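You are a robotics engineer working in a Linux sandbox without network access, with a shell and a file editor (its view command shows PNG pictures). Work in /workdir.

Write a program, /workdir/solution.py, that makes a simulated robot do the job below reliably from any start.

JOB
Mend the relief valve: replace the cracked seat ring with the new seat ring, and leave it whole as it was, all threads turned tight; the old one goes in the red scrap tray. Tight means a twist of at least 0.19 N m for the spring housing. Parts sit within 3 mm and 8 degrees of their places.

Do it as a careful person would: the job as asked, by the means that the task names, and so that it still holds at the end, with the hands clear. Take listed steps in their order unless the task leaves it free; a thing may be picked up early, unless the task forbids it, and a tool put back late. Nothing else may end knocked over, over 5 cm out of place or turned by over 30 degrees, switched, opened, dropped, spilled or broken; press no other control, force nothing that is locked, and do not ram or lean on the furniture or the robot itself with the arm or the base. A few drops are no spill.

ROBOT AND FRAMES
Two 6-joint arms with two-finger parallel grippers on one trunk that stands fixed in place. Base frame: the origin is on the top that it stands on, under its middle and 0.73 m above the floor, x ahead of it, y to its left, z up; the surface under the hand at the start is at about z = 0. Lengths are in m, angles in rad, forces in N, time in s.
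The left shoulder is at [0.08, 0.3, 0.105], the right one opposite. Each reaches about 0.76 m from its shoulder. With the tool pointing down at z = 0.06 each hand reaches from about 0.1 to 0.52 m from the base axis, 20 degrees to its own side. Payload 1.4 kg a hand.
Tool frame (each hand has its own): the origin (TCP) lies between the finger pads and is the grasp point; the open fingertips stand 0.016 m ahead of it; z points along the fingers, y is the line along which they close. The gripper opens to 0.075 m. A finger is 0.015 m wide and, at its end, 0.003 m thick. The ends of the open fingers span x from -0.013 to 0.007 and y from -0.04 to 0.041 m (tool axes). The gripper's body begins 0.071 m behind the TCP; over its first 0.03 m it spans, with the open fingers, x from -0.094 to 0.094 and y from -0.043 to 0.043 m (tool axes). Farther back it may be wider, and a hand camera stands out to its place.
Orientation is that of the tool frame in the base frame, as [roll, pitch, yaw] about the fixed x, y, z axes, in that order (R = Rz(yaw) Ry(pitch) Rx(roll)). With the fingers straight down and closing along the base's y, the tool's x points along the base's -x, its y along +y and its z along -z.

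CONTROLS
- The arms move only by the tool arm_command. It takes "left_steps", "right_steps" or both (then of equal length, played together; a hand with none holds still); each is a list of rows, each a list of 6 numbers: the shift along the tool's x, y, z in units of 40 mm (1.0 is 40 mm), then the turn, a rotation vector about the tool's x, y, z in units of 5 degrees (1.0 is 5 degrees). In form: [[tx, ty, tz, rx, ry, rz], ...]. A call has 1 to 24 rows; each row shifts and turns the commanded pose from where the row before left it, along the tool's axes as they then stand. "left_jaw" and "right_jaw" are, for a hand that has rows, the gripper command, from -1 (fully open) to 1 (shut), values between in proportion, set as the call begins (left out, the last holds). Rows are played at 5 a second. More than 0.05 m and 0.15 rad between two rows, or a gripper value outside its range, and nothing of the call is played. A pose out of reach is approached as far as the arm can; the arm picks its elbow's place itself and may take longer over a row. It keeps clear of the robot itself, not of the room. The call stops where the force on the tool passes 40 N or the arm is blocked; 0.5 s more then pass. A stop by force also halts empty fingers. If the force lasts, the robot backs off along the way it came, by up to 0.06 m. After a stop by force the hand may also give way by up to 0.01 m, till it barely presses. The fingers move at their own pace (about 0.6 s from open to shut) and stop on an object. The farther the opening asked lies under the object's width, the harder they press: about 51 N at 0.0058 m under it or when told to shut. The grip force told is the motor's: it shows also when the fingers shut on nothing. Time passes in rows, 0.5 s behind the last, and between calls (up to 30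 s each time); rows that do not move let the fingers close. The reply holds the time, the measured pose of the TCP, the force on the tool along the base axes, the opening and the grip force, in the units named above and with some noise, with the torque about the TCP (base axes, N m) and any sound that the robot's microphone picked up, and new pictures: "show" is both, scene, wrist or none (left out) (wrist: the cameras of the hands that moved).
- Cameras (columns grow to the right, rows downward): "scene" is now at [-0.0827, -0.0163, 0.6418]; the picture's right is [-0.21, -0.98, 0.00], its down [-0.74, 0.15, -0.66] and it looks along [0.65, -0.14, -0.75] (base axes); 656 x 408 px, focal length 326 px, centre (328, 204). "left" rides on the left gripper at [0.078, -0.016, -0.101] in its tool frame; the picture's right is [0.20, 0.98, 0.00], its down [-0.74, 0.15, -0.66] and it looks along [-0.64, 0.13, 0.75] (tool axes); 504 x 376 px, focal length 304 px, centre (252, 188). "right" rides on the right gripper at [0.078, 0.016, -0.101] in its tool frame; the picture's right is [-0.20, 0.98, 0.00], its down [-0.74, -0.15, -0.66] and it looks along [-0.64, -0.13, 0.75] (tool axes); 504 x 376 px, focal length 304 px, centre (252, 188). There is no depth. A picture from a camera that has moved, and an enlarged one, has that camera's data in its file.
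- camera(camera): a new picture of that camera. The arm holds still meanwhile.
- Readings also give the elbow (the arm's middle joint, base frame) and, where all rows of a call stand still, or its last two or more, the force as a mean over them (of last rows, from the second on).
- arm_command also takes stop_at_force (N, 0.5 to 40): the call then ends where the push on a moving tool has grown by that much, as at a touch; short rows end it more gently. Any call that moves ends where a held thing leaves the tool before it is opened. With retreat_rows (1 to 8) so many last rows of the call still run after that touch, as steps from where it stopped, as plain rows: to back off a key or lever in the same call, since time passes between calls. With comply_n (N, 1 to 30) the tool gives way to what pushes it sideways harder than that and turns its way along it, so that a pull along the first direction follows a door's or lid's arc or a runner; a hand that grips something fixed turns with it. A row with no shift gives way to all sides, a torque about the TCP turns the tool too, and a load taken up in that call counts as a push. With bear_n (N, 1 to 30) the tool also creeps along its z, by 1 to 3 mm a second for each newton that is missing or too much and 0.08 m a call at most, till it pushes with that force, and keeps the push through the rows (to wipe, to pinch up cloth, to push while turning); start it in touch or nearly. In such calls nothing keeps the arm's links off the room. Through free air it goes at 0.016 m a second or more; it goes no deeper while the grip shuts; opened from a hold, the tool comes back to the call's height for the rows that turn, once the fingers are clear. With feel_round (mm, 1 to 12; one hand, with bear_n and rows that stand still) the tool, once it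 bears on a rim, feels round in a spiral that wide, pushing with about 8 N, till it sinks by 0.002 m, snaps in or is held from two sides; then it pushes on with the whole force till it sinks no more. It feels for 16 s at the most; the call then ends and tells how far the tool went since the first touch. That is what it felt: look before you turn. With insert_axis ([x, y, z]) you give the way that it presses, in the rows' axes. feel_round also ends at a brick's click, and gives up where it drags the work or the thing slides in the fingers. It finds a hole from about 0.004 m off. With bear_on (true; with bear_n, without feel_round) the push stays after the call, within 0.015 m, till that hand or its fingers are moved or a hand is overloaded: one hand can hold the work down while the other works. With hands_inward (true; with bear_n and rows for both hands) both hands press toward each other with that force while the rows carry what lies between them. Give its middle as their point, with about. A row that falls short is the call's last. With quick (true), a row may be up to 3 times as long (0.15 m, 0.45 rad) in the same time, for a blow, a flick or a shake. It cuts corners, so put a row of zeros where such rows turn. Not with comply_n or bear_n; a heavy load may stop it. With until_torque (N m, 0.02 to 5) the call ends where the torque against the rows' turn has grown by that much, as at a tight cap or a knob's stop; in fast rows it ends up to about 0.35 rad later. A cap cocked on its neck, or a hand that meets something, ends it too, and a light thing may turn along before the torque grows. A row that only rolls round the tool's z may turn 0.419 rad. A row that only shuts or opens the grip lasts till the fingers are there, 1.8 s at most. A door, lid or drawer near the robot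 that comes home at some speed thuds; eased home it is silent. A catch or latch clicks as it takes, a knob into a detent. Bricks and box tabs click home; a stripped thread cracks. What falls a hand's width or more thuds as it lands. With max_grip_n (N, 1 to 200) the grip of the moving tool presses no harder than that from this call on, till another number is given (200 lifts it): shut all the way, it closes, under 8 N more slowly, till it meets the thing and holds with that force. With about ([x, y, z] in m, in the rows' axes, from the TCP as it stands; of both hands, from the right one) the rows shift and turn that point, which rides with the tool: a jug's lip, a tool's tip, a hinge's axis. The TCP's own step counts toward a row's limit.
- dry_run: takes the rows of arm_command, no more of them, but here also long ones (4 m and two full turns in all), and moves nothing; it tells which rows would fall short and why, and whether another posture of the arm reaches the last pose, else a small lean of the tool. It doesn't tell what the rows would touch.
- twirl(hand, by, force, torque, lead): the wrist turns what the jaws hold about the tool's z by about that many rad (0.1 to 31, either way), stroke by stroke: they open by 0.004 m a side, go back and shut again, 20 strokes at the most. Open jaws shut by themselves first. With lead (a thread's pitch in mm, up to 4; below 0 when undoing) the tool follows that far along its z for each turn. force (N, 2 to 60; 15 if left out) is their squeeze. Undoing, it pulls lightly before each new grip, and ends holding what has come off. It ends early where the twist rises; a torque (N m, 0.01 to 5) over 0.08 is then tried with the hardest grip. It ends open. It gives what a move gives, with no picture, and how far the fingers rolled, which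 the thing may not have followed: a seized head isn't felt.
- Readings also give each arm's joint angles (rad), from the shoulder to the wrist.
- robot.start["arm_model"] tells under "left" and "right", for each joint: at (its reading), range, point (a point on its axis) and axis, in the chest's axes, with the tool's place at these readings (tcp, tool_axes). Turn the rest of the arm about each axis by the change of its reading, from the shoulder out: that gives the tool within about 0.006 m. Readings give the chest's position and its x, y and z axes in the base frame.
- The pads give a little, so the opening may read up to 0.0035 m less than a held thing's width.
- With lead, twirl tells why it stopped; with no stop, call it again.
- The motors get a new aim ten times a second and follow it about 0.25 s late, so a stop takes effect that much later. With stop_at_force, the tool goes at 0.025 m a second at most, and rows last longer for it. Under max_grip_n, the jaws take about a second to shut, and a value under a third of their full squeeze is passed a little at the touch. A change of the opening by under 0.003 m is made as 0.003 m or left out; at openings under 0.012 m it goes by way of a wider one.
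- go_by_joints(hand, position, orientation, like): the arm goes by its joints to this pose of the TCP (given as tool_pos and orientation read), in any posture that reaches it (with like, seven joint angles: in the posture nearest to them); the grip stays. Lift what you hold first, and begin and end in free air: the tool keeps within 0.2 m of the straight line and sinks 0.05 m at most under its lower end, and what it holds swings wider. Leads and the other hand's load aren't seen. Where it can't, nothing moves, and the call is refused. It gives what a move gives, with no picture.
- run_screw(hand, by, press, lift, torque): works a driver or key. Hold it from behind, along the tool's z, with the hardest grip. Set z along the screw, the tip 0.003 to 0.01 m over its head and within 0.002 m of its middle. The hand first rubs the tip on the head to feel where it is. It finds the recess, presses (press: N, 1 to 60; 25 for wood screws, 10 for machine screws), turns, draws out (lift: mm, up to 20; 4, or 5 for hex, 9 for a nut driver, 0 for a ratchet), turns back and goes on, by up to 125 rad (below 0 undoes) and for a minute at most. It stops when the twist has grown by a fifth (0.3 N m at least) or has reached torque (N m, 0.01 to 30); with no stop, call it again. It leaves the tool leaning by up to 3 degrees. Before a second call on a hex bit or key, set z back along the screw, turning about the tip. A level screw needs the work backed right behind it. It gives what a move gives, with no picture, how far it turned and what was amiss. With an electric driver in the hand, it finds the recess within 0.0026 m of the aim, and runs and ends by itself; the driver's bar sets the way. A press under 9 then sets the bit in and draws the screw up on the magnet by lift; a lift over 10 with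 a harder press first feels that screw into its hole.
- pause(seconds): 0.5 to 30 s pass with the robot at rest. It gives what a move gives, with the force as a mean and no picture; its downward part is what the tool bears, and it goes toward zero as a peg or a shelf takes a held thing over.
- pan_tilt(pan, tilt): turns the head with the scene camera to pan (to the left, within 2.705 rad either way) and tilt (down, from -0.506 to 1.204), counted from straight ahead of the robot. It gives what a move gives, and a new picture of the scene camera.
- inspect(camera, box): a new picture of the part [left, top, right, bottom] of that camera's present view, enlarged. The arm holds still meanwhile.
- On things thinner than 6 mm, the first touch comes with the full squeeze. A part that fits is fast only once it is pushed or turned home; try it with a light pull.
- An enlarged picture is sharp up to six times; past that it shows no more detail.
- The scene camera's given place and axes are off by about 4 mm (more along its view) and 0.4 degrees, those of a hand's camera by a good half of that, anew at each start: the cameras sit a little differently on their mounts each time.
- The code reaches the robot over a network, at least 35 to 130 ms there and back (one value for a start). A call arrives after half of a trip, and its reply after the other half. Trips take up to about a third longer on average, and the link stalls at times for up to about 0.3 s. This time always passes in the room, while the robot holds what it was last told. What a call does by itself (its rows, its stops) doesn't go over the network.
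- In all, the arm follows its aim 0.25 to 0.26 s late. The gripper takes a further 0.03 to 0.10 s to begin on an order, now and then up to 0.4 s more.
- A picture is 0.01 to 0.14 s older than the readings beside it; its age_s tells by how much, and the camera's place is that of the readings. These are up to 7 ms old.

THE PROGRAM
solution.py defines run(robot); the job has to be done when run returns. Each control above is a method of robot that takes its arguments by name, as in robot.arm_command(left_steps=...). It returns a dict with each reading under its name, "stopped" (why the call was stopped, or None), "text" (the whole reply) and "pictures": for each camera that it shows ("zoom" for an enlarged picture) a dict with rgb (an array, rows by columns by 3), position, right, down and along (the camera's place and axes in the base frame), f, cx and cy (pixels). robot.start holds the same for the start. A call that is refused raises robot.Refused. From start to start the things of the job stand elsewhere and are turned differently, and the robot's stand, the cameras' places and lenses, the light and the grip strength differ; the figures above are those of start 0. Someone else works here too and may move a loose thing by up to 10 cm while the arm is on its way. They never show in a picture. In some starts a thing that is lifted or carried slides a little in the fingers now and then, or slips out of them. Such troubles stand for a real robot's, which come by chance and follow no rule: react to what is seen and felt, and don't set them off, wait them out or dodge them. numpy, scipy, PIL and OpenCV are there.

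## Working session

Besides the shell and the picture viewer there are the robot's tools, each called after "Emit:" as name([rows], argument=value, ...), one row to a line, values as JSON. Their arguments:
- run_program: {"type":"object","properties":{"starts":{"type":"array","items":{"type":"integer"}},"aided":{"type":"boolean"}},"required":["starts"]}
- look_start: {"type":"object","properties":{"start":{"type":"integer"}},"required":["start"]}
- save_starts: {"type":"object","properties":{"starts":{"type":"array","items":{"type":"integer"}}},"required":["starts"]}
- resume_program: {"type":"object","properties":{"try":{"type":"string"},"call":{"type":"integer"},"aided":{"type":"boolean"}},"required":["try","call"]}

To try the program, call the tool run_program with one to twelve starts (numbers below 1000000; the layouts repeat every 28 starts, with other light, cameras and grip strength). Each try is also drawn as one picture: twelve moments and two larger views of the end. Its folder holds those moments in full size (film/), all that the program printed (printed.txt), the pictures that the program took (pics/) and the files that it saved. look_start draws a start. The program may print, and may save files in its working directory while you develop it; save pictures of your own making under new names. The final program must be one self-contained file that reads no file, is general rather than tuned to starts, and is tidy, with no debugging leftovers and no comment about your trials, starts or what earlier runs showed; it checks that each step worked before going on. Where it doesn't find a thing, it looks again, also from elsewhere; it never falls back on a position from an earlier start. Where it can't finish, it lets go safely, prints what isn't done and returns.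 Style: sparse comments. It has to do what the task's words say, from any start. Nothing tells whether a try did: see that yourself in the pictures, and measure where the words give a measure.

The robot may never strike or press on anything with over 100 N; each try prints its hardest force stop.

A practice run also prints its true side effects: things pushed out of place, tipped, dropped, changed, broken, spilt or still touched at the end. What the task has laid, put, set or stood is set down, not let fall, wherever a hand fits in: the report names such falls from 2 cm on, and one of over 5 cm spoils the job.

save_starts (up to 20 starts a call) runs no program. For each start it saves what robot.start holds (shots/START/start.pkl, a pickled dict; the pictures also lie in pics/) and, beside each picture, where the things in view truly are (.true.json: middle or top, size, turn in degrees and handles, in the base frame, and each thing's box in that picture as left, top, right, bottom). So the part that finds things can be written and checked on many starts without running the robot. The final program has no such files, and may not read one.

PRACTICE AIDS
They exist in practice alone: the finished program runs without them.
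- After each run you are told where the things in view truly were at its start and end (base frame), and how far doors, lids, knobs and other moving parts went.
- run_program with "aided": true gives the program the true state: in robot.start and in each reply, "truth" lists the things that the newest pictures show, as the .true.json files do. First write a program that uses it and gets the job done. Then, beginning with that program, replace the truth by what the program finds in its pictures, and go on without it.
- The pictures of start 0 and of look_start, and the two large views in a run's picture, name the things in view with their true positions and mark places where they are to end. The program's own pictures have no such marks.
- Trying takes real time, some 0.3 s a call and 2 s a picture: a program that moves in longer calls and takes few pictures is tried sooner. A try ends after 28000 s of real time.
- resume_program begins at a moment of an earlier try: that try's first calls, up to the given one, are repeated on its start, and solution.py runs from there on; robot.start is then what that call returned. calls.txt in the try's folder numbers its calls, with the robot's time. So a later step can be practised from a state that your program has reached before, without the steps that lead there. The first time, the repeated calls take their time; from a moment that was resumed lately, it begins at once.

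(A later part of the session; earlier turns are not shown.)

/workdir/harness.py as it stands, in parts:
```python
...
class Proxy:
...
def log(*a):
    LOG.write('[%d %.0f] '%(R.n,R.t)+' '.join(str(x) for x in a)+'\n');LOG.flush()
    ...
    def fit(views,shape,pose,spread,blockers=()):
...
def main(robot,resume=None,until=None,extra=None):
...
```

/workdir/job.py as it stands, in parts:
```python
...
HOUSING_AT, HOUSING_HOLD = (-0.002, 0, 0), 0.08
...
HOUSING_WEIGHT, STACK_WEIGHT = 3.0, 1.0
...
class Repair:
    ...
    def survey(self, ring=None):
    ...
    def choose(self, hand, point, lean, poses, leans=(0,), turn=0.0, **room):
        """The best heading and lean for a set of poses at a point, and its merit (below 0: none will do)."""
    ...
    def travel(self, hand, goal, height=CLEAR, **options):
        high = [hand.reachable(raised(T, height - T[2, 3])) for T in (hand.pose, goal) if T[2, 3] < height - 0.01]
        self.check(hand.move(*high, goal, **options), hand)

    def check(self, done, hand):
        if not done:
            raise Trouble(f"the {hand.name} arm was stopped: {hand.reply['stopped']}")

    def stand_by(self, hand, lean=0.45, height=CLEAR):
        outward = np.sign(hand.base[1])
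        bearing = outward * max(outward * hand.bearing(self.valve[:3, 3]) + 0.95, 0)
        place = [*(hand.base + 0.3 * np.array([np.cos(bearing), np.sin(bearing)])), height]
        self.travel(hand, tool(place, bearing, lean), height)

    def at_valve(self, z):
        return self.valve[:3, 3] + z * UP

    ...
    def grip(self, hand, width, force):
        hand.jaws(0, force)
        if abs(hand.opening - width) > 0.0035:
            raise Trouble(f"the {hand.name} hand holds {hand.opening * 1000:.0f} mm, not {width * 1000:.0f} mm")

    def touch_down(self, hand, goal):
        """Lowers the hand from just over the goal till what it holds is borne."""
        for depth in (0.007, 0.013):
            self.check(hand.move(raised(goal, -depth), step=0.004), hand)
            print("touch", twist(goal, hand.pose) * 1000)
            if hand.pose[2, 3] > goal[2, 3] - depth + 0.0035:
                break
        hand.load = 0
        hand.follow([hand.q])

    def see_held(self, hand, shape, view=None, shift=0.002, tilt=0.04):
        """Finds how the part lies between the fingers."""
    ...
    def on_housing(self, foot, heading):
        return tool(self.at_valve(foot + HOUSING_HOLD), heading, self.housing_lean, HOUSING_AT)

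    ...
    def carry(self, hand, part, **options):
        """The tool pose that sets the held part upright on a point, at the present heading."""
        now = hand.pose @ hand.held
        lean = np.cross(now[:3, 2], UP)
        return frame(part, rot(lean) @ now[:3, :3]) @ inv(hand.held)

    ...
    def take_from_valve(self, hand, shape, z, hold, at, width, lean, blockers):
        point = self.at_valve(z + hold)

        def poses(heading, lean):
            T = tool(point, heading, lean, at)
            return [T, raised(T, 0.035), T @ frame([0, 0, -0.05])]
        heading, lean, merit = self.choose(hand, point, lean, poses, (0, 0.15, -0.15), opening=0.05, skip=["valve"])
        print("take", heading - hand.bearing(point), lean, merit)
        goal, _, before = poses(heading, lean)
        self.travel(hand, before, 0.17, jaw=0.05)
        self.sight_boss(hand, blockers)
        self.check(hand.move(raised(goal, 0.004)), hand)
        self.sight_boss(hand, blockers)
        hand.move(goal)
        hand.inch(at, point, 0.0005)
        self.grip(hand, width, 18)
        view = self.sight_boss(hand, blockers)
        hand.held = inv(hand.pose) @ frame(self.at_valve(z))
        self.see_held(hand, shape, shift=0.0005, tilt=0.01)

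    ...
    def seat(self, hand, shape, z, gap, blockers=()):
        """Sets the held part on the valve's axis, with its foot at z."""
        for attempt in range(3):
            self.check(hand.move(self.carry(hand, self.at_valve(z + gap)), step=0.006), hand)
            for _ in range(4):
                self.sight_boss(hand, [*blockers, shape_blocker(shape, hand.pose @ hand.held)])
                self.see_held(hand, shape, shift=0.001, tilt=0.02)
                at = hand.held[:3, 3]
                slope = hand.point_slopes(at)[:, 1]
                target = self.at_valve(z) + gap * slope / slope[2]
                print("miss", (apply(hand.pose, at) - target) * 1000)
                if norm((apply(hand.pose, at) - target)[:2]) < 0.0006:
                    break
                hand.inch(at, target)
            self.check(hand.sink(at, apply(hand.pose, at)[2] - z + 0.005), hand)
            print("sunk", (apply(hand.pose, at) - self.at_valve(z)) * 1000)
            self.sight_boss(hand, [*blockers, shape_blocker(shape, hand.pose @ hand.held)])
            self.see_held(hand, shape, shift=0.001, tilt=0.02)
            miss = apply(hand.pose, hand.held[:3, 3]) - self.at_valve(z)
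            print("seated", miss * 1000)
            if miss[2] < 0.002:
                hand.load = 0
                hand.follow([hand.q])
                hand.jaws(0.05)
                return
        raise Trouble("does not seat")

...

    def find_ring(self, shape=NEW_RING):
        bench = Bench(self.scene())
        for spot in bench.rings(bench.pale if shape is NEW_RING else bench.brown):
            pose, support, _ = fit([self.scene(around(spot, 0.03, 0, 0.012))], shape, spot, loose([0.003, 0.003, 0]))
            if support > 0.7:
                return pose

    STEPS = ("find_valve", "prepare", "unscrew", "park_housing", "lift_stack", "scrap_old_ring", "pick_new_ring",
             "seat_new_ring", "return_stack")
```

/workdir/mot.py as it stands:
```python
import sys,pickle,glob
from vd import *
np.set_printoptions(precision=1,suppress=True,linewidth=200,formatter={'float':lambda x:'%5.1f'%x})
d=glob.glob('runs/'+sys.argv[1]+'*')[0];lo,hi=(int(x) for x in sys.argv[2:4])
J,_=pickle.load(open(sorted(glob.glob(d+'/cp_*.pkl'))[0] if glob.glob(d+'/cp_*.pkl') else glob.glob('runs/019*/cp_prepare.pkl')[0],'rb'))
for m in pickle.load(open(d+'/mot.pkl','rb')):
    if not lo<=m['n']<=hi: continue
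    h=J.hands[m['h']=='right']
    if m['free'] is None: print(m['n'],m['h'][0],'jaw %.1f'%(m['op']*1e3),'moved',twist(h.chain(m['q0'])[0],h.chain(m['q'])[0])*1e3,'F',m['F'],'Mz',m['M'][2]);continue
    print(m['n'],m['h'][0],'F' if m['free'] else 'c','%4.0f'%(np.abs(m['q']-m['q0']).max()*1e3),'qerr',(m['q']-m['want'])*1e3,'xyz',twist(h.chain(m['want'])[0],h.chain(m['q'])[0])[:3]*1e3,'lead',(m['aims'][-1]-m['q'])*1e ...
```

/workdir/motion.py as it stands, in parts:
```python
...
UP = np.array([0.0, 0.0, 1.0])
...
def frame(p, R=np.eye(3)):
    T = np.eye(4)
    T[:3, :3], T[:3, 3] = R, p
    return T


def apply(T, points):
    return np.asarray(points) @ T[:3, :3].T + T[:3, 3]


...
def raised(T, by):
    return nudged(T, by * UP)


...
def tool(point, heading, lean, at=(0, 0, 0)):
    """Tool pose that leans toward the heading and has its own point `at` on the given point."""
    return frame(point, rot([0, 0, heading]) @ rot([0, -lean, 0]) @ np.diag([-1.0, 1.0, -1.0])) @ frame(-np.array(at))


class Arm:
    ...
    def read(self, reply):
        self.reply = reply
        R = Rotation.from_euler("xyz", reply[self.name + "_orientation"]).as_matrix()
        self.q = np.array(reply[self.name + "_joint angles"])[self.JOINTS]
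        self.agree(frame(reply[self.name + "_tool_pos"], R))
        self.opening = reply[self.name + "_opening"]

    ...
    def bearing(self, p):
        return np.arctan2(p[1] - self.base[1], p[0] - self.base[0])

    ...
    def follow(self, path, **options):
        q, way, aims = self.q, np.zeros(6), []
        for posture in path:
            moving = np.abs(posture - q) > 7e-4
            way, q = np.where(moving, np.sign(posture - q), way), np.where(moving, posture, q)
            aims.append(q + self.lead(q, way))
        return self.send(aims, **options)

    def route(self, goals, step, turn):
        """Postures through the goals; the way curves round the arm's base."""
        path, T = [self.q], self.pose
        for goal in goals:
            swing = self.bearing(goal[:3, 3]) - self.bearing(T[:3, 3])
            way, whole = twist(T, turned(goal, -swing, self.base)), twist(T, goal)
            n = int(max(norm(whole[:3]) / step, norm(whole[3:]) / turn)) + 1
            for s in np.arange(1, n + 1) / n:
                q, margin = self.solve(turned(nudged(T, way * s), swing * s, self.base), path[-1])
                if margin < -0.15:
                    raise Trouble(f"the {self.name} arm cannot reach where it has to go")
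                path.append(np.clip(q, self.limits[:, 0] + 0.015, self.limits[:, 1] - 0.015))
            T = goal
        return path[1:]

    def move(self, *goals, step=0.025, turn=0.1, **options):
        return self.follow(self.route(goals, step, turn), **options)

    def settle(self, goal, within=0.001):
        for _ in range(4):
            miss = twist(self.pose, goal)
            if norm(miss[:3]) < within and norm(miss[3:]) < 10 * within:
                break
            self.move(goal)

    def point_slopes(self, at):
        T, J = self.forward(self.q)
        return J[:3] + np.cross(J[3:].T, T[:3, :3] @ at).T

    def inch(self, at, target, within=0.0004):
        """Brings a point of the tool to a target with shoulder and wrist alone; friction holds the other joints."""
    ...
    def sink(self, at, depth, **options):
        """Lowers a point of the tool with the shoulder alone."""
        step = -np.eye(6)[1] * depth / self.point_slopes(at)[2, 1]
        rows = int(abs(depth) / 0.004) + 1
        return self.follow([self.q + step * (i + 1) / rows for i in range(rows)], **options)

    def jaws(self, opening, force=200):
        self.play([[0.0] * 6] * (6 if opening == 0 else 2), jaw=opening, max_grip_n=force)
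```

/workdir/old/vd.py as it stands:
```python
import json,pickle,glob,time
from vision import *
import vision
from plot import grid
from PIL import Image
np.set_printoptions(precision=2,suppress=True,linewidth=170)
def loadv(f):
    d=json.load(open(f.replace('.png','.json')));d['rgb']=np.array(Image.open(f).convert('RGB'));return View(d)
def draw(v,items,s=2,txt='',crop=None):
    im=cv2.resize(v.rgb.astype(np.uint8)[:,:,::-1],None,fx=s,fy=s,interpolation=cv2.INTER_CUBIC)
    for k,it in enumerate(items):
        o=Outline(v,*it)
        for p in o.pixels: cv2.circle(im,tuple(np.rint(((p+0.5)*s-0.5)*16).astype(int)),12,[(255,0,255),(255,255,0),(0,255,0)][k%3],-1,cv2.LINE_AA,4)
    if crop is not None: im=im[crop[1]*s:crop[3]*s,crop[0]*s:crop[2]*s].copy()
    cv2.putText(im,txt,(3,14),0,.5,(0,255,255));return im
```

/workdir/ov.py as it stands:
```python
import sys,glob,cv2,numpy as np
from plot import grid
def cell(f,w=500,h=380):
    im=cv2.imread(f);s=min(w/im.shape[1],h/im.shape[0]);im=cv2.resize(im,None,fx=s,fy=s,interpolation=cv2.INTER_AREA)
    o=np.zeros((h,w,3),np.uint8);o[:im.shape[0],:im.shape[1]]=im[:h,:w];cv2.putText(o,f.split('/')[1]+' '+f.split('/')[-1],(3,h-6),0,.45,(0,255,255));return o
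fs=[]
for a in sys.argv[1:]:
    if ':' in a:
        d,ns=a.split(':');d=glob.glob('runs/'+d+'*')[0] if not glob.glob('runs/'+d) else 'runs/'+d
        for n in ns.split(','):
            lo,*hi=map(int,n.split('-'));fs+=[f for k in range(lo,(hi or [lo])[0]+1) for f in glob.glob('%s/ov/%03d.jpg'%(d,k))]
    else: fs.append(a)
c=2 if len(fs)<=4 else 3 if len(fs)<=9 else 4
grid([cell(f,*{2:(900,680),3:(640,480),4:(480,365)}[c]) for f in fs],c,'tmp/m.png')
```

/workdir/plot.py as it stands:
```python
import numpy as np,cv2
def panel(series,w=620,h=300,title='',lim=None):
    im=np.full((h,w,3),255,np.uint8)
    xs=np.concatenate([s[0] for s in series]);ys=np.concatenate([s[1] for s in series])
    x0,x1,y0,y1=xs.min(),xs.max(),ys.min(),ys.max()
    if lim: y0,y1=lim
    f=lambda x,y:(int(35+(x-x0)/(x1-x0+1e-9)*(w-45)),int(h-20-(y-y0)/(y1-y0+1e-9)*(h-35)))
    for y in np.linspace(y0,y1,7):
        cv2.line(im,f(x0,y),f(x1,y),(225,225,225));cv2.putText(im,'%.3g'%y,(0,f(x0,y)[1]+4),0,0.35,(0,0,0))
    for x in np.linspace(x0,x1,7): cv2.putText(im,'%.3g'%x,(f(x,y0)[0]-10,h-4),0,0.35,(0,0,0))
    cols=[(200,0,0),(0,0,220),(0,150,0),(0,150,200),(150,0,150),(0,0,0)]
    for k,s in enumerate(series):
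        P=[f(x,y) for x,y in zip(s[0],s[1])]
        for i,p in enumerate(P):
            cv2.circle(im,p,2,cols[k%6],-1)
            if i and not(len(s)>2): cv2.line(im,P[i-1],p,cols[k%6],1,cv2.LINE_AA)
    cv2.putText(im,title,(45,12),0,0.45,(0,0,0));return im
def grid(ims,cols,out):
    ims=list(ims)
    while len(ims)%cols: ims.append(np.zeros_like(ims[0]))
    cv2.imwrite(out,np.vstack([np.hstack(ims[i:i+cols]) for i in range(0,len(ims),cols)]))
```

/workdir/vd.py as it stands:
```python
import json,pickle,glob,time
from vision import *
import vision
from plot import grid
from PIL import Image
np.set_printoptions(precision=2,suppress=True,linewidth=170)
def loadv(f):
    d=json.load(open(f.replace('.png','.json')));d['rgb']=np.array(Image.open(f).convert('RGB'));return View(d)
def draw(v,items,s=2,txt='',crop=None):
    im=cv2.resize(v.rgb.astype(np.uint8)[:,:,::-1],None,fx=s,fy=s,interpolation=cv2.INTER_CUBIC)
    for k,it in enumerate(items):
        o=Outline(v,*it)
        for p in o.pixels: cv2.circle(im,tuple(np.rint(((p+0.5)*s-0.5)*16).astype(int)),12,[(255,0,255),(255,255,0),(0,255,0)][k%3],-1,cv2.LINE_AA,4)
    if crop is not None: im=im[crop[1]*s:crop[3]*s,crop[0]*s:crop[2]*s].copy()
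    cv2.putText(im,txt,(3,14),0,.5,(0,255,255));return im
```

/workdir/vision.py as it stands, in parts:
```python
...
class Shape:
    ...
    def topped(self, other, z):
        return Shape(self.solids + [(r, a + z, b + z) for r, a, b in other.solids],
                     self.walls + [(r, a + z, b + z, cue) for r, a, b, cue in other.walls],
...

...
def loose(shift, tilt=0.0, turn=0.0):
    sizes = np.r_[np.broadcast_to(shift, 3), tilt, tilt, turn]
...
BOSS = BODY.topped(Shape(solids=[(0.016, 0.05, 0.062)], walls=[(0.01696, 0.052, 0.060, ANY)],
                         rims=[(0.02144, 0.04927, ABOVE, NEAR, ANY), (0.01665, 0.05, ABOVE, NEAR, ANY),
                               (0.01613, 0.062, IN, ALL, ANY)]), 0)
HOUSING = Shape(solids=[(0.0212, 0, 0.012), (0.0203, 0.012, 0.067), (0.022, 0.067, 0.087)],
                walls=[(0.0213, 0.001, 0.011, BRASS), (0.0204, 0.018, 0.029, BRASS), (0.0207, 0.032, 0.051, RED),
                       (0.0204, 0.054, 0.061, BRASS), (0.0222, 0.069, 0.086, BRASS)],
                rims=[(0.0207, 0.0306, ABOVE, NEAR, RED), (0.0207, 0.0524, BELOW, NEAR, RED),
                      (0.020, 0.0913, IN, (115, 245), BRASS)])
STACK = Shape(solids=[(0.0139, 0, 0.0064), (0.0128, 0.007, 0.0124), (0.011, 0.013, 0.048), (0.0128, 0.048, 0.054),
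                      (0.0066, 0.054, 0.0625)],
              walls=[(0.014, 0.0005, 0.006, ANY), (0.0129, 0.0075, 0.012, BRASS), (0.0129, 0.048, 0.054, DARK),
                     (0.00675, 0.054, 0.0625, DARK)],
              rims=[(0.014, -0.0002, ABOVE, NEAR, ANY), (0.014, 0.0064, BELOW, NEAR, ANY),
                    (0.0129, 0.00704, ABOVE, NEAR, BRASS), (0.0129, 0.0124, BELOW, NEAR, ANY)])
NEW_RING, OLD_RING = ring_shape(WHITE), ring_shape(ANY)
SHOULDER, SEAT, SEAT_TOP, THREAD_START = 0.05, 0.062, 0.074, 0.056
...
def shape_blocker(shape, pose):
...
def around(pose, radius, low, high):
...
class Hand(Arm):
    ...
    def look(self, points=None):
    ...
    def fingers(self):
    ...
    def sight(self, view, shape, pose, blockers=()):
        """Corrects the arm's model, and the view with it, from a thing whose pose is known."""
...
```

```bash
cd /workdir && for r in 019_start0 019_start1 023_start0 023_start1 023_start2 023_start6 029_start0 029_start2 029_start1 029_start5; do echo $r $(grep -a -A3 '] park ' runs/$r/log.txt | grep see_held); done; sed -n '/EXP back/,$p' runs/029_start2/log.txt | head -8;  python mot.py 029_start2 116 130 | cut -c1-190; python mot.py 029_start1 113 135 | cut -c1-190; grep -a miss runs/029_start1/log.txt | head -8
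```

```text
019_start0
019_start1
023_start0 [109 214] fit018 see_held sup 0.83 [ 0.3 1. -1. -15.1 3.4 0.1]
023_start1 [116 212] fit015 see_held sup 0.82 [ 0.2 3.2 -2.3 42.5 30.8 -0.8]
023_start2 [102 207] fit015 see_held sup 0.91 [-0.8 0.6 0.4 8. -1.5 -0.1]
023_start6 [120 248] fit016 see_held sup 0.92 [ 0. 0.3 -0.7 1.6 -0.9 0. ]
029_start0 [79 189] fit018 see_held sup 0.81 [ 0.6 1.7 -4. -2.9 -0.1 0. ]
029_start2 [76 185] fit015 see_held sup 0.86 [-0.8 0.5 0.5 7.3 -1.8 -0. ]
029_start1 [87 189] fit015 see_held sup 0.94 [ 0.4 -0.2 -0.5 1.6 1.1 -0. ]
029_start5 [83 190] fit015 see_held sup 0.78 [-0.7 0.2 -0.3 0.6 4.4 -0.1]
[115 228] EXP back op 49.9 ([86.0, -340.0, 57.0], 0, [0.33, -0.021, 0.101])
[116 228] take 0.0 0.6 3
[118 232]   fit032 sight_boss.s sup 0.90 [-0.4  0.4 -0.9  1.9  1.6  0. ]
[120 233]   fit033 sight_boss.s sup 0.90 [ 0.7  0.6 -0.2 -0.6  0.6  2.9]
[122 237] Traceback (most recent call last):
  File "/workdir/harness.py", line 66, in main
    if extra: extra(J,R,log)
              ~~~~~^^^^^^^^^
117 l F  954 qerr [  0.9   2.5   1.5  -0.5   5.3   9.1] xyz [ -0.0   0.2  -1.4] lead [  3.5   9.4   8.1  -8.7   2.1  -3.3] Fz 2.1 Mz 0.01 op 49.9 0.0
119 l F  136 qerr [ -0.7  -3.2   4.5  -5.0  -0.1   3.1] xyz [  0.0   0.1   0.2] lead [ -3.7  15.8 -13.9  -4.1  -7.2  -8.9] Fz -0.1 Mz 0.03 op 49.9 0.1
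121 l F   15 qerr [  0.9   1.4   2.3  -3.7   0.8   1.5] xyz [ -0.1  -0.3  -1.0] lead [ -5.1  11.5   7.1  -5.3  -0.8  -7.3] Fz 1.0 Mz 0.06 op 49.9 0.1
122 l jaw 33.1 moved [ -0.5   1.3  -3.1   1.9   4.6   0.5] F [-1.6, -0.6, 1.8] Mz 0.07
113 r F 1214 qerr [  0.8   6.0 -11.3  11.7  -2.5  -3.0] xyz [ -0.9  -0.1  -0.4] lead [  3.4 -28.6  16.0 -30.0  -4.7  -2.9] Fz 1.3 Mz -0.06 op 26.8 14.8
116 r F  112 qerr [ -1.3   5.1  -0.5   6.6   2.1   2.1] xyz [  0.1  -1.8  -3.2] lead [ -3.0 -28.0   5.8 -24.9  -9.2   3.4] Fz 0.3 Mz 0.02 op 26.8 14.3
119 r c    6 qerr [  0.0   0.0   0.0   0.0   0.0   0.0] xyz [  0.0   0.0   0.0] lead [ -1.5 -27.0  -3.4 -26.7   3.8  -1.9] Fz -3.3 Mz 0.03 op 26.8 14.6
120 r c    4 qerr [  0.0   0.0   0.0   0.0   0.0   0.0] xyz [  0.0   0.0   0.0] lead [ -2.9 -29.0   0.1 -28.5   1.2  -1.6] Fz -6.0 Mz 0.02 op 26.8 15.0
121 r c    8 qerr [  0.0   0.0   0.0   0.0   0.0   0.0] xyz [  0.0   0.0   0.0] lead [ -1.0 -28.6  -0.2 -27.7   6.0  -0.2] Fz -3.8 Mz -0.03 op 26.8 14.9
122 r c    8 qerr [  0.0   0.0   0.0   0.0   0.0   0.0] xyz [  0.0   0.0   0.0] lead [ -3.8 -28.3  -1.6 -24.3  -4.5  -0.9] Fz -0.2 Mz -0.02 op 26.8 15.0
123 r c    8 qerr [  0.0   0.0   0.0   0.0   0.0   0.0] xyz [  0.0   0.0   0.0] lead [ -0.3 -29.1   2.0 -20.4   8.9  -1.2] Fz -4.2 Mz 0.01 op 26.8 14.2
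124 r c    8 qerr [  0.0   0.0   0.0   0.0   0.0   0.0] xyz [  0.0   0.0   0.0] lead [ -3.2 -11.2  -1.6 -20.4  -5.7   1.1] Fz 2.0 Mz 0.0 op 26.8 14.4
125 r c    9 qerr [  0.0   0.0   0.0   0.0   0.0   0.0] xyz [  0.0   0.0   0.0] lead [  0.0 -10.7  -2.8 -12.4   8.9   0.9] Fz -0.4 Mz -0.01 op 26.8 14.5
126 r c    8 qerr [  0.0   0.0   0.0   0.0   0.0   0.0] xyz [  0.0   0.0   0.0] lead [ -3.5 -12.7  -1.8 -24.1  -4.5   0.2] Fz -4.0 Mz -0.01 op 26.8 14.7
127 r c   12 qerr [  0.0   0.0   0.0   0.0   0.0   0.0] xyz [  0.0   0.0   0.0] lead [ -0.5 -10.4  -4.5  -4.4   6.1   0.3] Fz -2.2 Mz 0.03 op 26.8 14.6
128 r c    8 qerr [  0.0   0.0   0.0   0.0   0.0   0.0] xyz [  0.0   0.0   0.0] lead [ -2.6 -11.6  -2.7 -16.7  -7.1   1.7] Fz -2.5 Mz -0.02 op 26.8 14.9
129 r c    8 qerr [  0.0   0.0   0.0   0.0   0.0   0.0] xyz [  0.0   0.0   0.0] lead [ -2.6 -11.3  -3.6  -7.8   2.4   0.3] Fz -1.6 Mz 0.0 op 26.8 14.2
130 r c    6 qerr [  0.0   0.0   0.0   0.0   0.0   0.0] xyz [  0.0   0.0   0.0] lead [ -2.1  -9.5  -6.8 -14.4  -6.4   0.5] Fz 2.2 Mz 0.01 op 26.8 14.6
131 r c    3 qerr [  0.0   0.0   0.0   0.0   0.0   0.0] xyz [  0.0   0.0   0.0] lead [ -1.1 -12.9  -4.7 -23.5  -0.2   1.2] Fz -2.8 Mz -0.03 op 26.8 14.8
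132 r c    2 qerr [  0.0   0.0   0.0   0.0   0.0   0.0] xyz [  0.0   0.0   0.0] lead [ -1.5 -27.1  -6.5  -4.3  -9.0   0.9] Fz -0.1 Mz -0.01 op 26.8 15.0
135 r c    5 qerr [  0.0   0.0   0.0   0.0   0.0   0.0] xyz [  0.0   0.0   0.0] lead [ -3.4  -6.9  -6.8  -1.3  -9.1  -0.6] Fz 1.1 Mz -0.02 op 26.8 14.3
[118 227] miss [-1.46 -1.39 -3.51]
[134 238] miss [ 1.74  0.13 -0.08]
[150 250] miss [ 1.23  1.25 -0.12]
[159 255] miss [ 1.1  -0.59 -0.61]
[208 307] miss [ 0.05 -1.56  0.39]
[216 312] miss [1.07 0.13 1.16]
[232 323] miss [0.13 1.31 0.81]
[246 332] miss [ 1.37 -0.01 -1.12]
```

```bash
cd /workdir && for r in 029_start0 029_start2 029_start1 029_start5; do python mot.py $r 85 400 | grep -B1 'jaw 2[67]\|jaw 3' | grep -v '^--' | cut -c1-150 | sed 's/qerr.*lead/lead/'; done
```

```text
94 l c    3 lead [  1.8   0.5   0.5   0.2  -6.5   1.5] Fz -1.4 Mz 0.03 op 49.9 0.1
95 l jaw 27.0 moved [ -0.1   0.0   0.0  -0.7   1.6   1.0] F [0.5, -0.5, 0.2] Mz 0.06
137 l c    6 lead [  0.1  -0.1  -1.8 -10.2  11.0  -0.7] Fz 0.6 Mz 0.06 op 49.9 0.0
138 l jaw 27.0 moved [  0.2  -1.3   0.1  -2.7  -7.3   1.2] F [0.8, -1.2, 0.4] Mz -0.07
179 l c    6 lead [ -0.4   0.6  -0.4  -1.4  -7.2  -0.9] Fz 1.4 Mz 0.04 op 49.9 0.0
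180 l jaw 27.0 moved [ -0.4  -0.7  -0.1  -2.2   0.5  -2.3] F [-0.8, 0.3, -0.5] Mz 0.01
225 l c    7 lead [ -1.4   0.8  -2.2   8.4  -5.0  -1.2] Fz -0.6 Mz -0.04 op 50.2 0.
226 l jaw 27.3 moved [ -1.6   0.6  -0.7   4.0   6.0  -2.9] F [0.1, 0.1, 0.3] Mz -0.01
90 l c    6 lead [  0.0  -0.1  -2.6  -8.1  -0.4  -0.4] Fz 0.6 Mz 0.07 op 49.9 0.0
91 l jaw 26.9 moved [  1.5  -1.8   1.2  -8.3  -6.8   1.1] F [-0.7, 0.2, -0.3] Mz 0.0
121 l F   15 lead [ -5.1  11.5   7.1  -5.3  -0.8  -7.3] Fz 1.0 Mz 0.06 op 49.9 0.1
122 l jaw 33.1 moved [ -0.5   1.3  -3.1   1.9   4.6   0.5] F [-1.6, -0.6, 1.8] Mz 0.07
105 r c    9 lead [  1.6  -2.4 -13.2   2.7   6.6  -0.4] Fz -2.0 Mz 0.01 op 49.9 0.0
106 r jaw 26.8 moved [  0.2   0.8   2.0   2.4  -3.2  -1.0] F [-0.4, -2.8, -0.2] Mz 0.04
195 r c    4 lead [ -1.3  -1.4   8.3  -6.9  -7.0   0.2] Fz -1.3 Mz 0.04 op 49.9 0.1
196 r jaw 26.8 moved [  0.5  -0.3   0.3   0.6   1.0   0.8] F [-3.2, -3.8, 0.0] Mz -0.03
266 r c   10 lead [ -0.4   1.1  -4.0  -2.5   7.2  -0.4] Fz 1.3 Mz 0.12 op 49.9 0.0
267 r jaw 27.1 moved [  0.3  -0.4  -0.5  -0.4   1.8  -0.7] F [1.4, 0.4, 0.3] Mz 0.03
296 r c   11 lead [ -2.2 -19.8   2.5   6.8   7.2   0.7] Fz 0.0 Mz 0.05 op 49.9 0.1
297 r jaw 27.1 moved [ -1.1  -0.6   1.4   0.5   3.7  -0.8] F [2.4, 3.7, 0.2] Mz 0.03
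96 l c   11 lead [ -1.9   0.8  -0.0   0.4   0.7   1.0] Fz -0.9 Mz -0.03 op 49.9 0.1
97 l jaw 27.1 moved [  0.2  -0.0  -0.0  -2.3   2.5   0.6] F [-0.3, 1.3, 0.6] Mz -0.03
149 l c    5 lead [ -0.0   1.9   0.3  -8.9   7.3  -0.7] Fz 1.7 Mz 0.04 op 50.1 0.1
150 l jaw 26.9 moved [  1.0  -0.6   0.2  -1.0  -4.3   1.6] F [0.1, 0.0, 1.0] Mz 0.01
183 l c    3 lead [  2.5  -1.3   0.7  -0.9  11.1  -0.5] Fz 1.1 Mz -0.03 op 49.9 0.0
184 l jaw 26.9 moved [  0.2   0.3  -0.1   2.9  -3.2  -1.0] F [1.5, -1.1, 0.7] Mz -0.04
226 l c    3 lead [ -2.0  -0.6   1.4  -9.0  -1.1  -1.7] Fz -0.7 Mz -0.02 op 49.9 0.
227 l jaw 26.9 moved [  1.1  -0.8   0.7  -4.8  -4.5   0.1] F [-1.2, 0.5, 0.7] Mz 0.03
```

```bash
cd /workdir && python - <<'E'
s=open('motion.py').read()
s=s.replace('''    def route(self''','''    def rest(self):
        self.follow([self.q])

    def route(self''')
open('motion.py','w').write(s)
s=open('job.py').read()
s=s.replace("hand.follow([hand.q])","hand.rest()")
s=s.replace('''        hand.inch(at, point, 0.0005)
''','''        hand.inch(at, point, 0.0006)
        hand.rest()
''')
s=s.replace("hand.inch(at, target)\n","hand.inch(at, target, 0.0005)\n").replace("[:2]) < 0.0006:","[:2]) < 0.0008:")
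s=s.replace('''    def find_ring(self''','''    def pick_housing(self):
        hand = self.main
        self.survey()

        def poses(heading, lean):
            T = tool(self.parked[:3, 3] + HOUSING_HOLD * UP, heading, lean, HOUSING_AT)
            return [T, T @ frame([0, 0, -0.05]), raised(T, 0.13)]
        heading, lean, merit = self.choose(hand, self.parked[:3, 3], self.housing_lean, poses, skip=["housing"])
        self.travel(hand, poses(heading, lean)[1], 0.17, jaw=0.075)
        for doubt in (0.004, 0.002):
            view = hand.look(around(self.parked, 0.03 + 3 * doubt, 0, 0.1))
            self.parked, support, _ = fit([view], HOUSING, self.parked, loose([doubt, doubt, 0.002]), hand.fingers())
            self.check(hand.move(poses(heading, lean)[0]), hand)
        hand.settle(poses(heading, lean)[0], 0.0015)
        self.grip(hand, 0.044, 35)
        hand.held, hand.load = inv(hand.pose) @ self.parked, HOUSING_WEIGHT
        hand.held[1, 3] = 0
        self.parked = None
        self.check(hand.move(raised(hand.pose, 0.015), step=0.008), hand)
        self.see_held(hand, HOUSING)

    def watch_housing(self):
        hand, watcher = self.main, self.helper
        pose = hand.pose @ hand.held
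        view = watcher.look(np.vstack([around(self.valve, 0.06, 0, 0.06), around(pose, 0.03, 0, 0.07)]))
        inner = shape_blocker(NEW_RING.topped(STACK, 0.012), frame(self.at_valve(SEAT)))
        watcher.sight(view, BOSS, self.valve, [inner, shape_blocker(HOUSING, pose)])
        seen, support, _ = fit([view], HOUSING, pose, loose(0.002, 0.012), hand.fingers() + watcher.fingers())
        if support > 0.55:
            hand.held = inv(hand.pose) @ seen
        print("housing at", (seen[:3, 3] - self.at_valve(0)) * 1000, seen[:2, 2] * 1000)

    def return_housing(self):
        hand, watcher = self.main, self.helper
        above = self.on_housing(0.16, self.lift_heading)
        self.travel(hand, above, above[2, 3])
        self.see_held(hand, HOUSING)
        self.check(hand.move(self.carry(hand, self.at_valve(0.15))), hand)

        def poses(heading, lean):
            return [tool(self.at_valve(0.08), heading, lean, (-0.1, 0, 0.11))]
        heading, lean, merit = self.choose(watcher, self.at_valve(0), 0.4, poses, (0, 0.15, -0.15))
        print("watch", heading - watcher.bearing(self.at_valve(0)), lean, merit)
        self.travel(watcher, poses(heading, lean)[0], 0.17, jaw=0.075)
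        self.watch_housing()
        for foot, below in ((0.142, 0.12), (0.094, 0.073), (0.068, THREAD_START - 0.006)):
            self.check(hand.move(self.carry(hand, self.at_valve(foot)), step=0.005), hand)
            for _ in range(4):
                self.watch_housing()
                at = hand.held[:3, 3]
                slope = hand.point_slopes(at)[:, 1]
                target = self.at_valve(foot) + slope / slope[2] * [1, 1, 0] * (foot - below) / 2
                if norm((apply(hand.pose, at) - target)[:2]) < 0.001:
                    break
                hand.inch(at, target, 0.0006)
            self.check(hand.sink(at, apply(hand.pose, at)[2] - below), hand)
            self.watch_housing()
        hand.load = 0
        hand.rest()
        hand.jaws(0.075)
        self.watch_housing()
        self.stand_by(watcher)
        self.heading, self.foot = self.lift_heading, THREAD_START

    def find_ring(self''')
s=s.replace('''"seat_new_ring", "return_stack")''','''"seat_new_ring", "return_stack", "pick_housing", "return_housing")''')
open('job.py','w').write(s)
E
cat > solution.py <<'E'
import sys
sys.path.insert(0,'/workdir')
import harness
def run(robot): harness.main(robot)
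E
cat > brief.sh <<'E'
#!/bin/bash
# brief.sh run from-step
for d in runs/$1*; do echo "## $d"; sed -n "/== ${2:-find_valve}/,\$p" $d/log.txt | grep -av '^  File\|^    \|offsets\|\.s sup 0\.[789]\|] held\|Traceback\|^$' | cut -c1-140; done
E
chmod +x brief.sh
```

```text
(no output)
```

Emit:
run_program(starts=[1,5,2])

```text
start 1: the program ran to its end; ended at 347 s after 228 calls; force stops 0; side effects: none; picture: runs/030_start1/film.png
truly, at the start (base frame, m): new seat ring middle [0.235, 0.106, 0.006], turned 126.0 degrees; spring housing middle [0.33, 0.18, 0.097], turned -90.0 degrees; scrap top [0.329, -0.14, 0.004], turned -97.0 degrees; ear defenders middle [0.42, -0.31, 0.041], turned -78.0 degrees; small parts board middle [0.34, 0.4, 0.015], turned -90.0 degrees; red scrap tray middle [0.329, -0.14, 0.018], turned -97.0 degrees; relief valve leaflet middle [0.56, 0.105, 0.133], turned -101.0 degrees; hex key set middle [0.54, 0.6, 0.014], turned -80.0 degrees; spring clamp middle [0.369, 0.7, 0.012], turned -20.0 degrees
truly, at the end (base frame, m): valve poppet middle [0.33, 0.18, 0.101], turned -89.0 degrees; spring plate middle [0.33, 0.18, 0.086], turned -89.0 degrees; spring housing middle [0.33, 0.18, 0.103], turned -8.0 degrees; cracked seat ring middle [0.331, -0.141, 0.01], turned -128.0 degrees; scrap top [0.33, -0.141, 0.004], turned -97.0 degrees; ear defenders middle [0.42, -0.31, 0.041], turned -78.0 degrees; relief valve leaflet middle [0.56, 0.105, 0.133], turned -101.0 degrees; red scrap tray middle [0.33, -0.141, 0.018], turned -97.0 degrees; small parts board middle [0.34, 0.4, 0.015], turned -90.0 degrees

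start 5: the program ran to its end; ended at 347 s after 231 calls; force stops 0; side effects: none; picture: runs/030_start5/film.png
truly, at the start (base frame, m): new seat ring middle [0.251, -0.111, 0.006], turned 75.0 degrees; spring housing middle [0.33, -0.02, 0.097], turned -90.0 degrees; scrap top [0.317, -0.221, 0.004], turned -87.0 degrees; small parts board middle [0.34, 0.2, 0.015], turned -90.0 degrees; red scrap tray middle [0.317, -0.221, 0.018], turned -87.0 degrees; hex key set middle [0.54, 0.4, 0.014], turned -80.0 degrees; spring clamp middle [0.369, 0.5, 0.012], turned -20.0 degrees; ear defenders middle [0.42, -0.51, 0.041], turned -78.0 degrees; relief valve leaflet middle [0.549, 0.003, 0.133], turned -89.0 degrees
truly, at the end (base frame, m): spring housing middle [0.33, -0.02, 0.103], turned 30.0 degrees; cracked seat ring middle [0.315, -0.224, 0.01], turned -120.0 degrees; scrap top [0.317, -0.221, 0.004], turned -87.0 degrees; relief valve leaflet middle [0.549, 0.003, 0.133], turned -89.0 degrees; small parts board middle [0.34, 0.2, 0.015], turned -90.0 degrees; red scrap tray middle [0.317, -0.221, 0.018], turned -87.0 degrees; spring clamp middle [0.369, 0.5, 0.012], turned -20.0 degrees; hex key set middle [0.54, 0.4, 0.014], turned -80.0 degrees

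start 2: the program ran to its end; ended at 388 s after 283 calls; force stops 0; side effects: none; picture: runs/030_start2/film.png
truly, at the start (base frame, m): new seat ring middle [0.237, -0.038, 0.006], turned -57.0 degrees; spring housing middle [0.33, -0.02, 0.097], turned -90.0 degrees; scrap top [0.356, -0.222, 0.004], turned -104.0 degrees; red scrap tray middle [0.356, -0.222, 0.018], turned -104.0 degrees; small parts board middle [0.34, 0.2, 0.015], turned -90.0 degrees; hex key set middle [0.54, 0.4, 0.014], turned -80.0 degrees; spring clamp middle [0.369, 0.5, 0.012], turned -20.0 degrees; ear defenders middle [0.42, -0.51, 0.041], turned -78.0 degrees; relief valve leaflet middle [0.592, -0.131, 0.133], turned -91.0 degrees; air silencer middle [0.35, 0.705, 0.044], turned -90.0 degrees; wheel valve middle [0.261, 0.713, 0.045], turned -98.0 degrees
truly, at the end (base frame, m): spring housing middle [0.33, -0.02, 0.103], turned 90.0 degrees; cracked seat ring middle [0.355, -0.222, 0.01], turned -122.0 degrees; scrap top [0.356, -0.222, 0.004], turned -104.0 degrees; small parts board middle [0.34, 0.2, 0.015], turned -90.0 degrees; red scrap tray middle [0.356, -0.222, 0.018], turned -104.0 degrees; spring clamp middle [0.369, 0.5, 0.012], turned -20.0 degrees; hex key set middle [0.54, 0.4, 0.014], turned -80.0 degrees; relief valve leaflet middle [0.592, -0.131, 0.133], turned -91.0 degrees
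```

```bash
cd /workdir && ./brief.sh 030 scrap_old | grep -v 'see_held sup 0.[789]\|watch_housing sup 0.[89]'; tail -3 runs/030_start5/calls.txt
```

```text
## runs/030_start1
[108 217] == scrap_old_ring
[109 217] take 0.0 0.3 3
[119 228]   fit025 see_held sup 0.67 [ 0.1 -0.1  0.3 -2.8 -3.9 -0. ]
[120 230] tray [ 0.34 -0.14  0.  ] 0.0 0.44999999999999996 1.487555887794084
[122 235] tray seen [  4.8   -9.6    0.     0.     0.   174.53]
[124 238] touch [-0.61 -3.31  1.42 -9.   -3.37 -2.85]
[129 247] == pick_new_ring
[131 247]   fit026 find_ring sup 0.87 [-0.6 -0.1  0.   0.   0.   0. ]
[132 247] pick [0.25 0.11 0.  ] 0.3999999999999999 0.3 3
[134 252]   fit027 pick_new_ring sup 0.73 [-0.8 -1.7  1.7  0.   0.   0. ]
[136 254]   fit028 pick_new_ring sup 0.74 [0.4 0.5 0.2 0.  0.  0. ]
[138 255]   fit029 pick_new_ring sup 0.73 [-0.1 -0.2 -0.2  0.   0.   0. ]
[141 259] == seat_new_ring
[141 259] place 0.0 0.26613374200071077 3
[146 264]   fit033 see_held sup 0.67 [ 0.  -0.1 -0.  -3.8 -7.4 -0. ]
[146 264] miss [-1.83  0.27  0.5 ]
[152 267]   fit035 see_held sup 0.65 [ 0.1  0.1  0.  -1.  -1.7 -0. ]
[152 267] miss [0.41 0.67 0.75]
[153 269] sunk [-0.68 -0.39 -0.14]
[155 269]   fit037 see_held sup 0.63 [  0.1  -0.1   0.1  -8.  -19.1  -0.2]
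[155 269] seated [0.07 0.18 0.21]
[159 272]   fit039 seat_new_ring sup 0.86 [  0.    0.3   0.6  -6.8 -20.5  -0.1]
[160 276] == return_stack
[166 282] miss [ 0.47 -1.31  3.83]
[171 285] miss [ 0.1  -0.22 -2.21]
[172 286] sunk [ 0.51  0.09 -0.99]
[174 286] seated [0.5  0.67 0.35]
[178 290]   fit049 return_stack sup 0.93 [ 0.7  0.8 -0.  13.7 -8.3  0.3]
[179 296] == pick_housing
[182 301]   fit050 pick_housing sup 0.93 [ 1.3 -0.5  0.7  0.   0.   0. ]
[184 302]   fit051 pick_housing sup 0.91 [ 0.9  1.6 -1.   0.   0.   0. ]
[192 310] == return_housing
[195 314] watch 0.0 0.55 3
[197 318] housing at [ -1.     1.36 147.87] [17.33 -4.6 ]
[199 320] housing at [  1.63   1.76 141.2 ] [ 6.06 -6.48]
[202 322] housing at [ -0.88   0.84 140.78] [17.38  0.56]
[204 324] housing at [  0.9    0.24 120.43] [ 83.89 -32.39]
[206 326] housing at [-1.65  0.56 92.85] [ 4.97 -3.27]
[213 331] housing at [-0.39 -0.73 93.4 ] [3.71 2.52]
[215 333] housing at [-0.67 -0.67 80.06] [ 56.38 -26.  ]
[217 334] housing at [-1.08  0.67 66.78] [ 13.77 -12.09]
[222 338] housing at [ 1.14 -0.18 67.41] [  8.28 -11.19]
[224 340] housing at [ 0.56  1.67 54.98] [11.18 -6.42]
[227 342] housing at [ 0.85  1.54 55.06] [ 1.27 -2.46]
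[228 347] end
## runs/030_start2
[100 216] == scrap_old_ring
[101 216] take 0.0 0.3 3
[113 229]   fit025 see_held sup 0.64 [-0.2  0.3  0.2  4.6 -4.1 -0. ]
[114 231] tray [ 0.36 -0.23  0.  ] 0.0 0.3 1.494417061140701
[116 234] tray seen [-1.4 -1.2  0.   0.   0.   0. ]
[118 237] touch [-1.2  -0.21 -0.8  -1.24  5.83 -0.93]
[122 242] == pick_new_ring
[124 242]   fit026 find_ring sup 0.82 [-1.2  0.8  0.   0.   0.   0. ]
[125 242] pick [ 0.24 -0.04  0.  ] -0.6000000000000001 0.3 3
[127 247]   fit027 pick_new_ring sup 0.74 [ 0.5 -1.   1.   0.   0.   0. ]
[129 249]   fit028 pick_new_ring sup 0.73 [ 0.5  0.1 -0.1  0.   0.   0. ]
[134 252]   fit029 pick_new_ring sup 0.69 [-0.8  0.8  0.   0.   0.   0. ]
[137 256] == seat_new_ring
[137 256] place 0.0 0.28076271678451464 3
[142 261] miss [-1.83 -2.28  1.17]
[147 264] miss [-0.48 -0.42  0.33]
[148 265] sunk [-0.13 -0.42  0.27]
[150 265] seated [-0.23 -0.18  1.25]
[154 269]   fit039 seat_new_ring sup 0.92 [ -0.2  -0.3   0.9  12.2 -14.9  -0.2]
[155 273] == return_stack
[161 279] miss [-1.    1.7  -2.12]
[166 282] miss [-0.4   0.07 -1.5 ]
[167 283] sunk [ 0.01  0.07 -0.65]
[169 283] seated [-0.18 -0.7   0.48]
[173 288]   fit049 return_stack sup 0.90 [ -0.1  -1.   -0.2  -7.1 -18.   -0.1]
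[174 292] == pick_housing
[177 297]   fit050 pick_housing sup 0.92 [1.  0.6 1.5 0.  0.  0. ]
[179 298]   fit051 pick_housing sup 0.84 [ 1.1 -0.4 -0.5  0.   0.   0. ]
[187 306]   fit052 see_held sup 0.37 [ -1.1  -1.6  -1.   57.1 -21.1  -0.6]
[187 306] == return_housing
[189 310]   fit053 see_held sup 0.38 [ -1.3  -0.9  -1.1  36.7 -44.   -0.4]
[190 311] watch 0.0 0.55 3
[192 314]   fit055 watch_housing sup 0.46 [-2.8 -4.2  0.7  9.7 -7.9  0.1]
[192 314] housing at [ -3.66  -5.29 147.31] [-1.63 -4.14]
[194 315]   fit057 watch_housing sup 0.54 [-2.1 -4.5  0.3 12.1 -8.9  0. ]
[194 315] housing at [ -2.94  -3.89 140.83] [-8.28 -8.34]
[201 321]   fit059 watch_housing sup 0.48 [-1.7 -4.8 -0.3 15.9 -9.8  0. ]
[201 321] housing at [ -2.77  -5.41 141.84] [-13.   -13.08]
[203 323]   fit061 watch_housing sup 0.51 [ -1.7  -4.4   0.3  13.8 -10.9   0. ]
[203 323] housing at [ -2.31  -4.25 119.17] [30.77 32.85]
[205 325]   fit063 watch_housing sup 0.45 [-2.5 -4.2 -0.6 11.5 -8.2 -0. ]
[205 325] housing at [-1.85 -3.02 93.8 ] [-10.29 -12.34]
[214 332]   fit065 watch_housing sup 0.46 [ -1.4  -4.7  -0.5  15.9 -10.7  -0. ]
[214 332] housing at [-0.98 -4.13 92.72] [-13.65 -11.2 ]
[216 334]   fit067 watch_housing sup 0.48 [ -1.9  -4.4   0.2  17.9 -13.8   0. ]
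[216 334] housing at [-1.48 -3.75 77.32] [10.33 17.04]
[218 335]   fit069 watch_housing sup 0.49 [ -3.3  -3.4  -1.5   8.4 -11.   -0. ]
[218 335] housing at [-1.87 -3.59 75.25] [-25.83 -18.81]
[233 346]   fit071 watch_housing sup 0.39 [-5.7 -4.7  2.5 -0.7  1.6 -0.1]
[233 346] housing at [-0.46 -0.35 77.64] [-0.14  2.8 ]
[248 358]   fit073 watch_housing sup 0.41 [-5.1 -3.9  2.7  0.8 -1.  -0.1]
[248 358] housing at [ 0.83 -0.1  78.09] [18.09 23.25]
[263 369]   fit075 watch_housing sup 0.41 [-3.9 -4.3  2.7  4.6 -4.8 -0.1]
[263 369] housing at [ 2.06  0.04 78.07] [33.91 35.74]
[279 382]   fit077 watch_housing sup 0.25 [ -1.9   0.6  -1.8  11.2 -12.1   0. ]
[279 382] housing at [-2.61 -0.36 67.68] [67.9  68.72]
[282 384]   fit079 watch_housing sup 0.26 [-1.7 -1.7  1.8  6.  -5.8 -0.1]
[282 384] housing at [-2.3  -3.48 72.04] [73.99 73.62]
[283 388] end
## runs/030_start5
[104 217] == scrap_old_ring
[105 217] take 0.0 0.3 3
[115 229]   fit025 see_held sup 0.69 [-0.3 -0.2  0.1  5.2 -4.   0. ]
[116 231] tray [ 0.32 -0.23  0.  ] 0.0 0.3 1.494417061140701
[118 234] tray seen [-1.33 -0.67  0.    0.    0.    0.  ]
[120 237] touch [-1.37 -0.08 -2.24 -1.24  1.26 -1.71]
[124 243] == pick_new_ring
[126 243]   fit026 find_ring sup 0.91 [-0.4  0.9  0.   0.   0.   0. ]
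[127 243] pick [ 0.26 -0.12  0.  ] 0.8000000000000004 0.3 2.5190145635006114
[129 248]   fit027 pick_new_ring sup 0.76 [ 0.2 -1.7 -0.4  0.   0.   0. ]
[131 250]   fit028 pick_new_ring sup 0.75 [-0.1  0.6 -0.1  0.   0.   0. ]
[133 251]   fit029 pick_new_ring sup 0.60 [0.4 0.2 0.  0.  0.  0. ]
[136 256]   fit030 see_held sup 0.60 [-0.6 -0.4  1.5 30.3 -1.2 -0.3]
[136 256] == seat_new_ring
[136 256] place 0.0 0.27055383100907426 3
[141 261] miss [-2.62 -0.89 -1.22]
[144 262] miss [-1.61  0.23 -1.27]
[150 266] miss [-0.09 -0.9  -0.2 ]
[154 268]   fit039 see_held sup 0.66 [-0.1 -0.1 -0.   0.6 -0.5  0. ]
[154 268] miss [-0.79 -0.3  -0.35]
[159 273] sunk [-0.45  0.41  0.73]
[161 273] seated [-0.6  -0.19  0.97]
[165 276]   fit043 seat_new_ring sup 0.93 [ -0.4  -0.    0.8  13.5 -18.4  -0.1]
[166 280] == return_stack
[172 286] miss [-1.54 -0.76  1.47]
[177 289] miss [ 0.11 -0.7   0.87]
[178 290] sunk [-0.5  -0.86  0.06]
[180 290] seated [ 0.19 -0.78  0.61]
[184 294]   fit053 return_stack sup 0.94 [  0.1  -0.6   0.3  -5.4 -12.1   0.1]
[185 299] == pick_housing
[188 304]   fit054 pick_housing sup 0.90 [-1.   0.7 -0.6  0.   0.   0. ]
[190 305]   fit055 pick_housing sup 0.82 [ 0.9  0.  -0.4  0.   0.   0. ]
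[194 310] == return_housing
[197 314] watch 0.0 0.55 3
[199 317] housing at [ -1.14  -1.7  149.92] [7.35 9.11]
[201 319] housing at [ -1.55  -1.17 141.01] [13.64 10.06]
[203 321] housing at [ -1.23  -1.48 120.32] [50.12 53.81]
[205 323] housing at [-0.98 -0.51 89.91] [10.58 11.09]
[210 327] housing at [ 0.36 -0.22 93.31] [-0.37  5.64]
[212 329] housing at [-1.52 -1.41 73.96] [34.64 45.8 ]
[214 330] housing at [-1.59 -0.59 65.75] [1.74 8.53]
[225 339] housing at [ 0.93  1.35 67.63] [-9.98  3.23]
[227 341] housing at [-0.04 -0.36 55.59] [-2.76 11.93]
[230 344] housing at [ 0.2  -0.36 55.63] [-7.74 10.68]
[231 347] end
229 343.5 s arm_command
230 343.6 s inspect
231 347.4 s arm_command
```

```bash
cd /workdir && python ov.py 030_start2:50-55,79 030_start5:56,59; python mot.py 030_start2 176 190 | cut -c1-200
```

```text
176 r F 1432 qerr [  4.7   4.5  -4.8   6.7  -7.6  -0.5] xyz [ -2.8   0.4  -0.3] lead [ -0.4 -15.1  14.5 -15.9   0.3  -5.2] Fz 2.2 Mz -0.1 op 74.9 0.1
178 r F  167 qerr [ -0.9   1.6  -3.2   7.8   1.8  -1.0] xyz [  0.4  -1.1  -0.0] lead [ -3.4   9.5  12.6 -16.7   5.4  -4.7] Fz 3.0 Mz -0.03 op 74.9 0.0
180 r F   12 qerr [  0.2   0.7   4.9  -1.5   0.4   1.8] xyz [ -0.4  -1.0  -1.6] lead [ -4.5  -0.6   4.3  -7.3  -7.8  -7.5] Fz 1.4 Mz -0.03 op 74.9 0.0
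181 r F    3 qerr [  0.5   0.6   4.0   0.1   0.5  -1.4] xyz [ -0.4  -1.1  -1.4] lead [ -0.5 -11.6 -13.4   8.7  -0.6  -4.3] Fz -1.1 Mz -0.05 op 74.9 0.0
182 r F    3 qerr [ -0.3   0.5   4.4  -1.2   0.3   1.5] xyz [ -0.2  -1.0  -1.4] lead [ -4.1  -0.3 -14.1   1.2  -7.6   4.2] Fz -0.8 Mz 0.04 op 74.9 0.0
183 r F    1 qerr [  1.0   1.3   3.2  -0.1   1.3   0.5] xyz [ -0.4  -0.8  -1.4] lead [ -0.9 -12.3 -12.7   9.0  -1.2  -6.0] Fz -1.7 Mz 0.01 op 74.9 0.1
184 r F    6 qerr [ -2.3   1.6   1.7  -0.6  -4.5  -0.8] xyz [ -0.0  -0.4  -1.0] lead [ -2.2 -12.8 -11.1   0.5  -2.9   0.7] Fz -1.4 Mz -0.02 op 74.9 0.0
185 r jaw 44.5 moved [  0.5   0.8   2.2   4.8  -1.9  -1.0] F [0.1, 0.4, 0.1] Mz -0.03
186 r F   57 qerr [  3.8   4.2  -7.7  -7.2   4.1   0.6] xyz [  0.4   3.8   1.3] lead [ -3.9 -27.9 -13.4  -1.0  -6.3  -0.0] Fz -2.4 Mz 0.05 op 43.3 19.7
188 r F  829 qerr [  1.8  -6.9  13.4  -7.7   3.1   2.3] xyz [ -0.7  -0.3  -0.8] lead [ -6.3   5.1 -33.3  -0.3   2.4   3.8] Fz -8.2 Mz 0.01 op 43.3 32.0
190 r F   70 qerr [ -0.7  -0.3  12.9  -4.2   0.2   1.5] xyz [ -0.3  -0.7  -3.3] lead [ -3.5 -25.4 -14.0 -22.0  -9.3  -6.4] Fz 1.8 Mz -0.03 op 43.3 31.8
```

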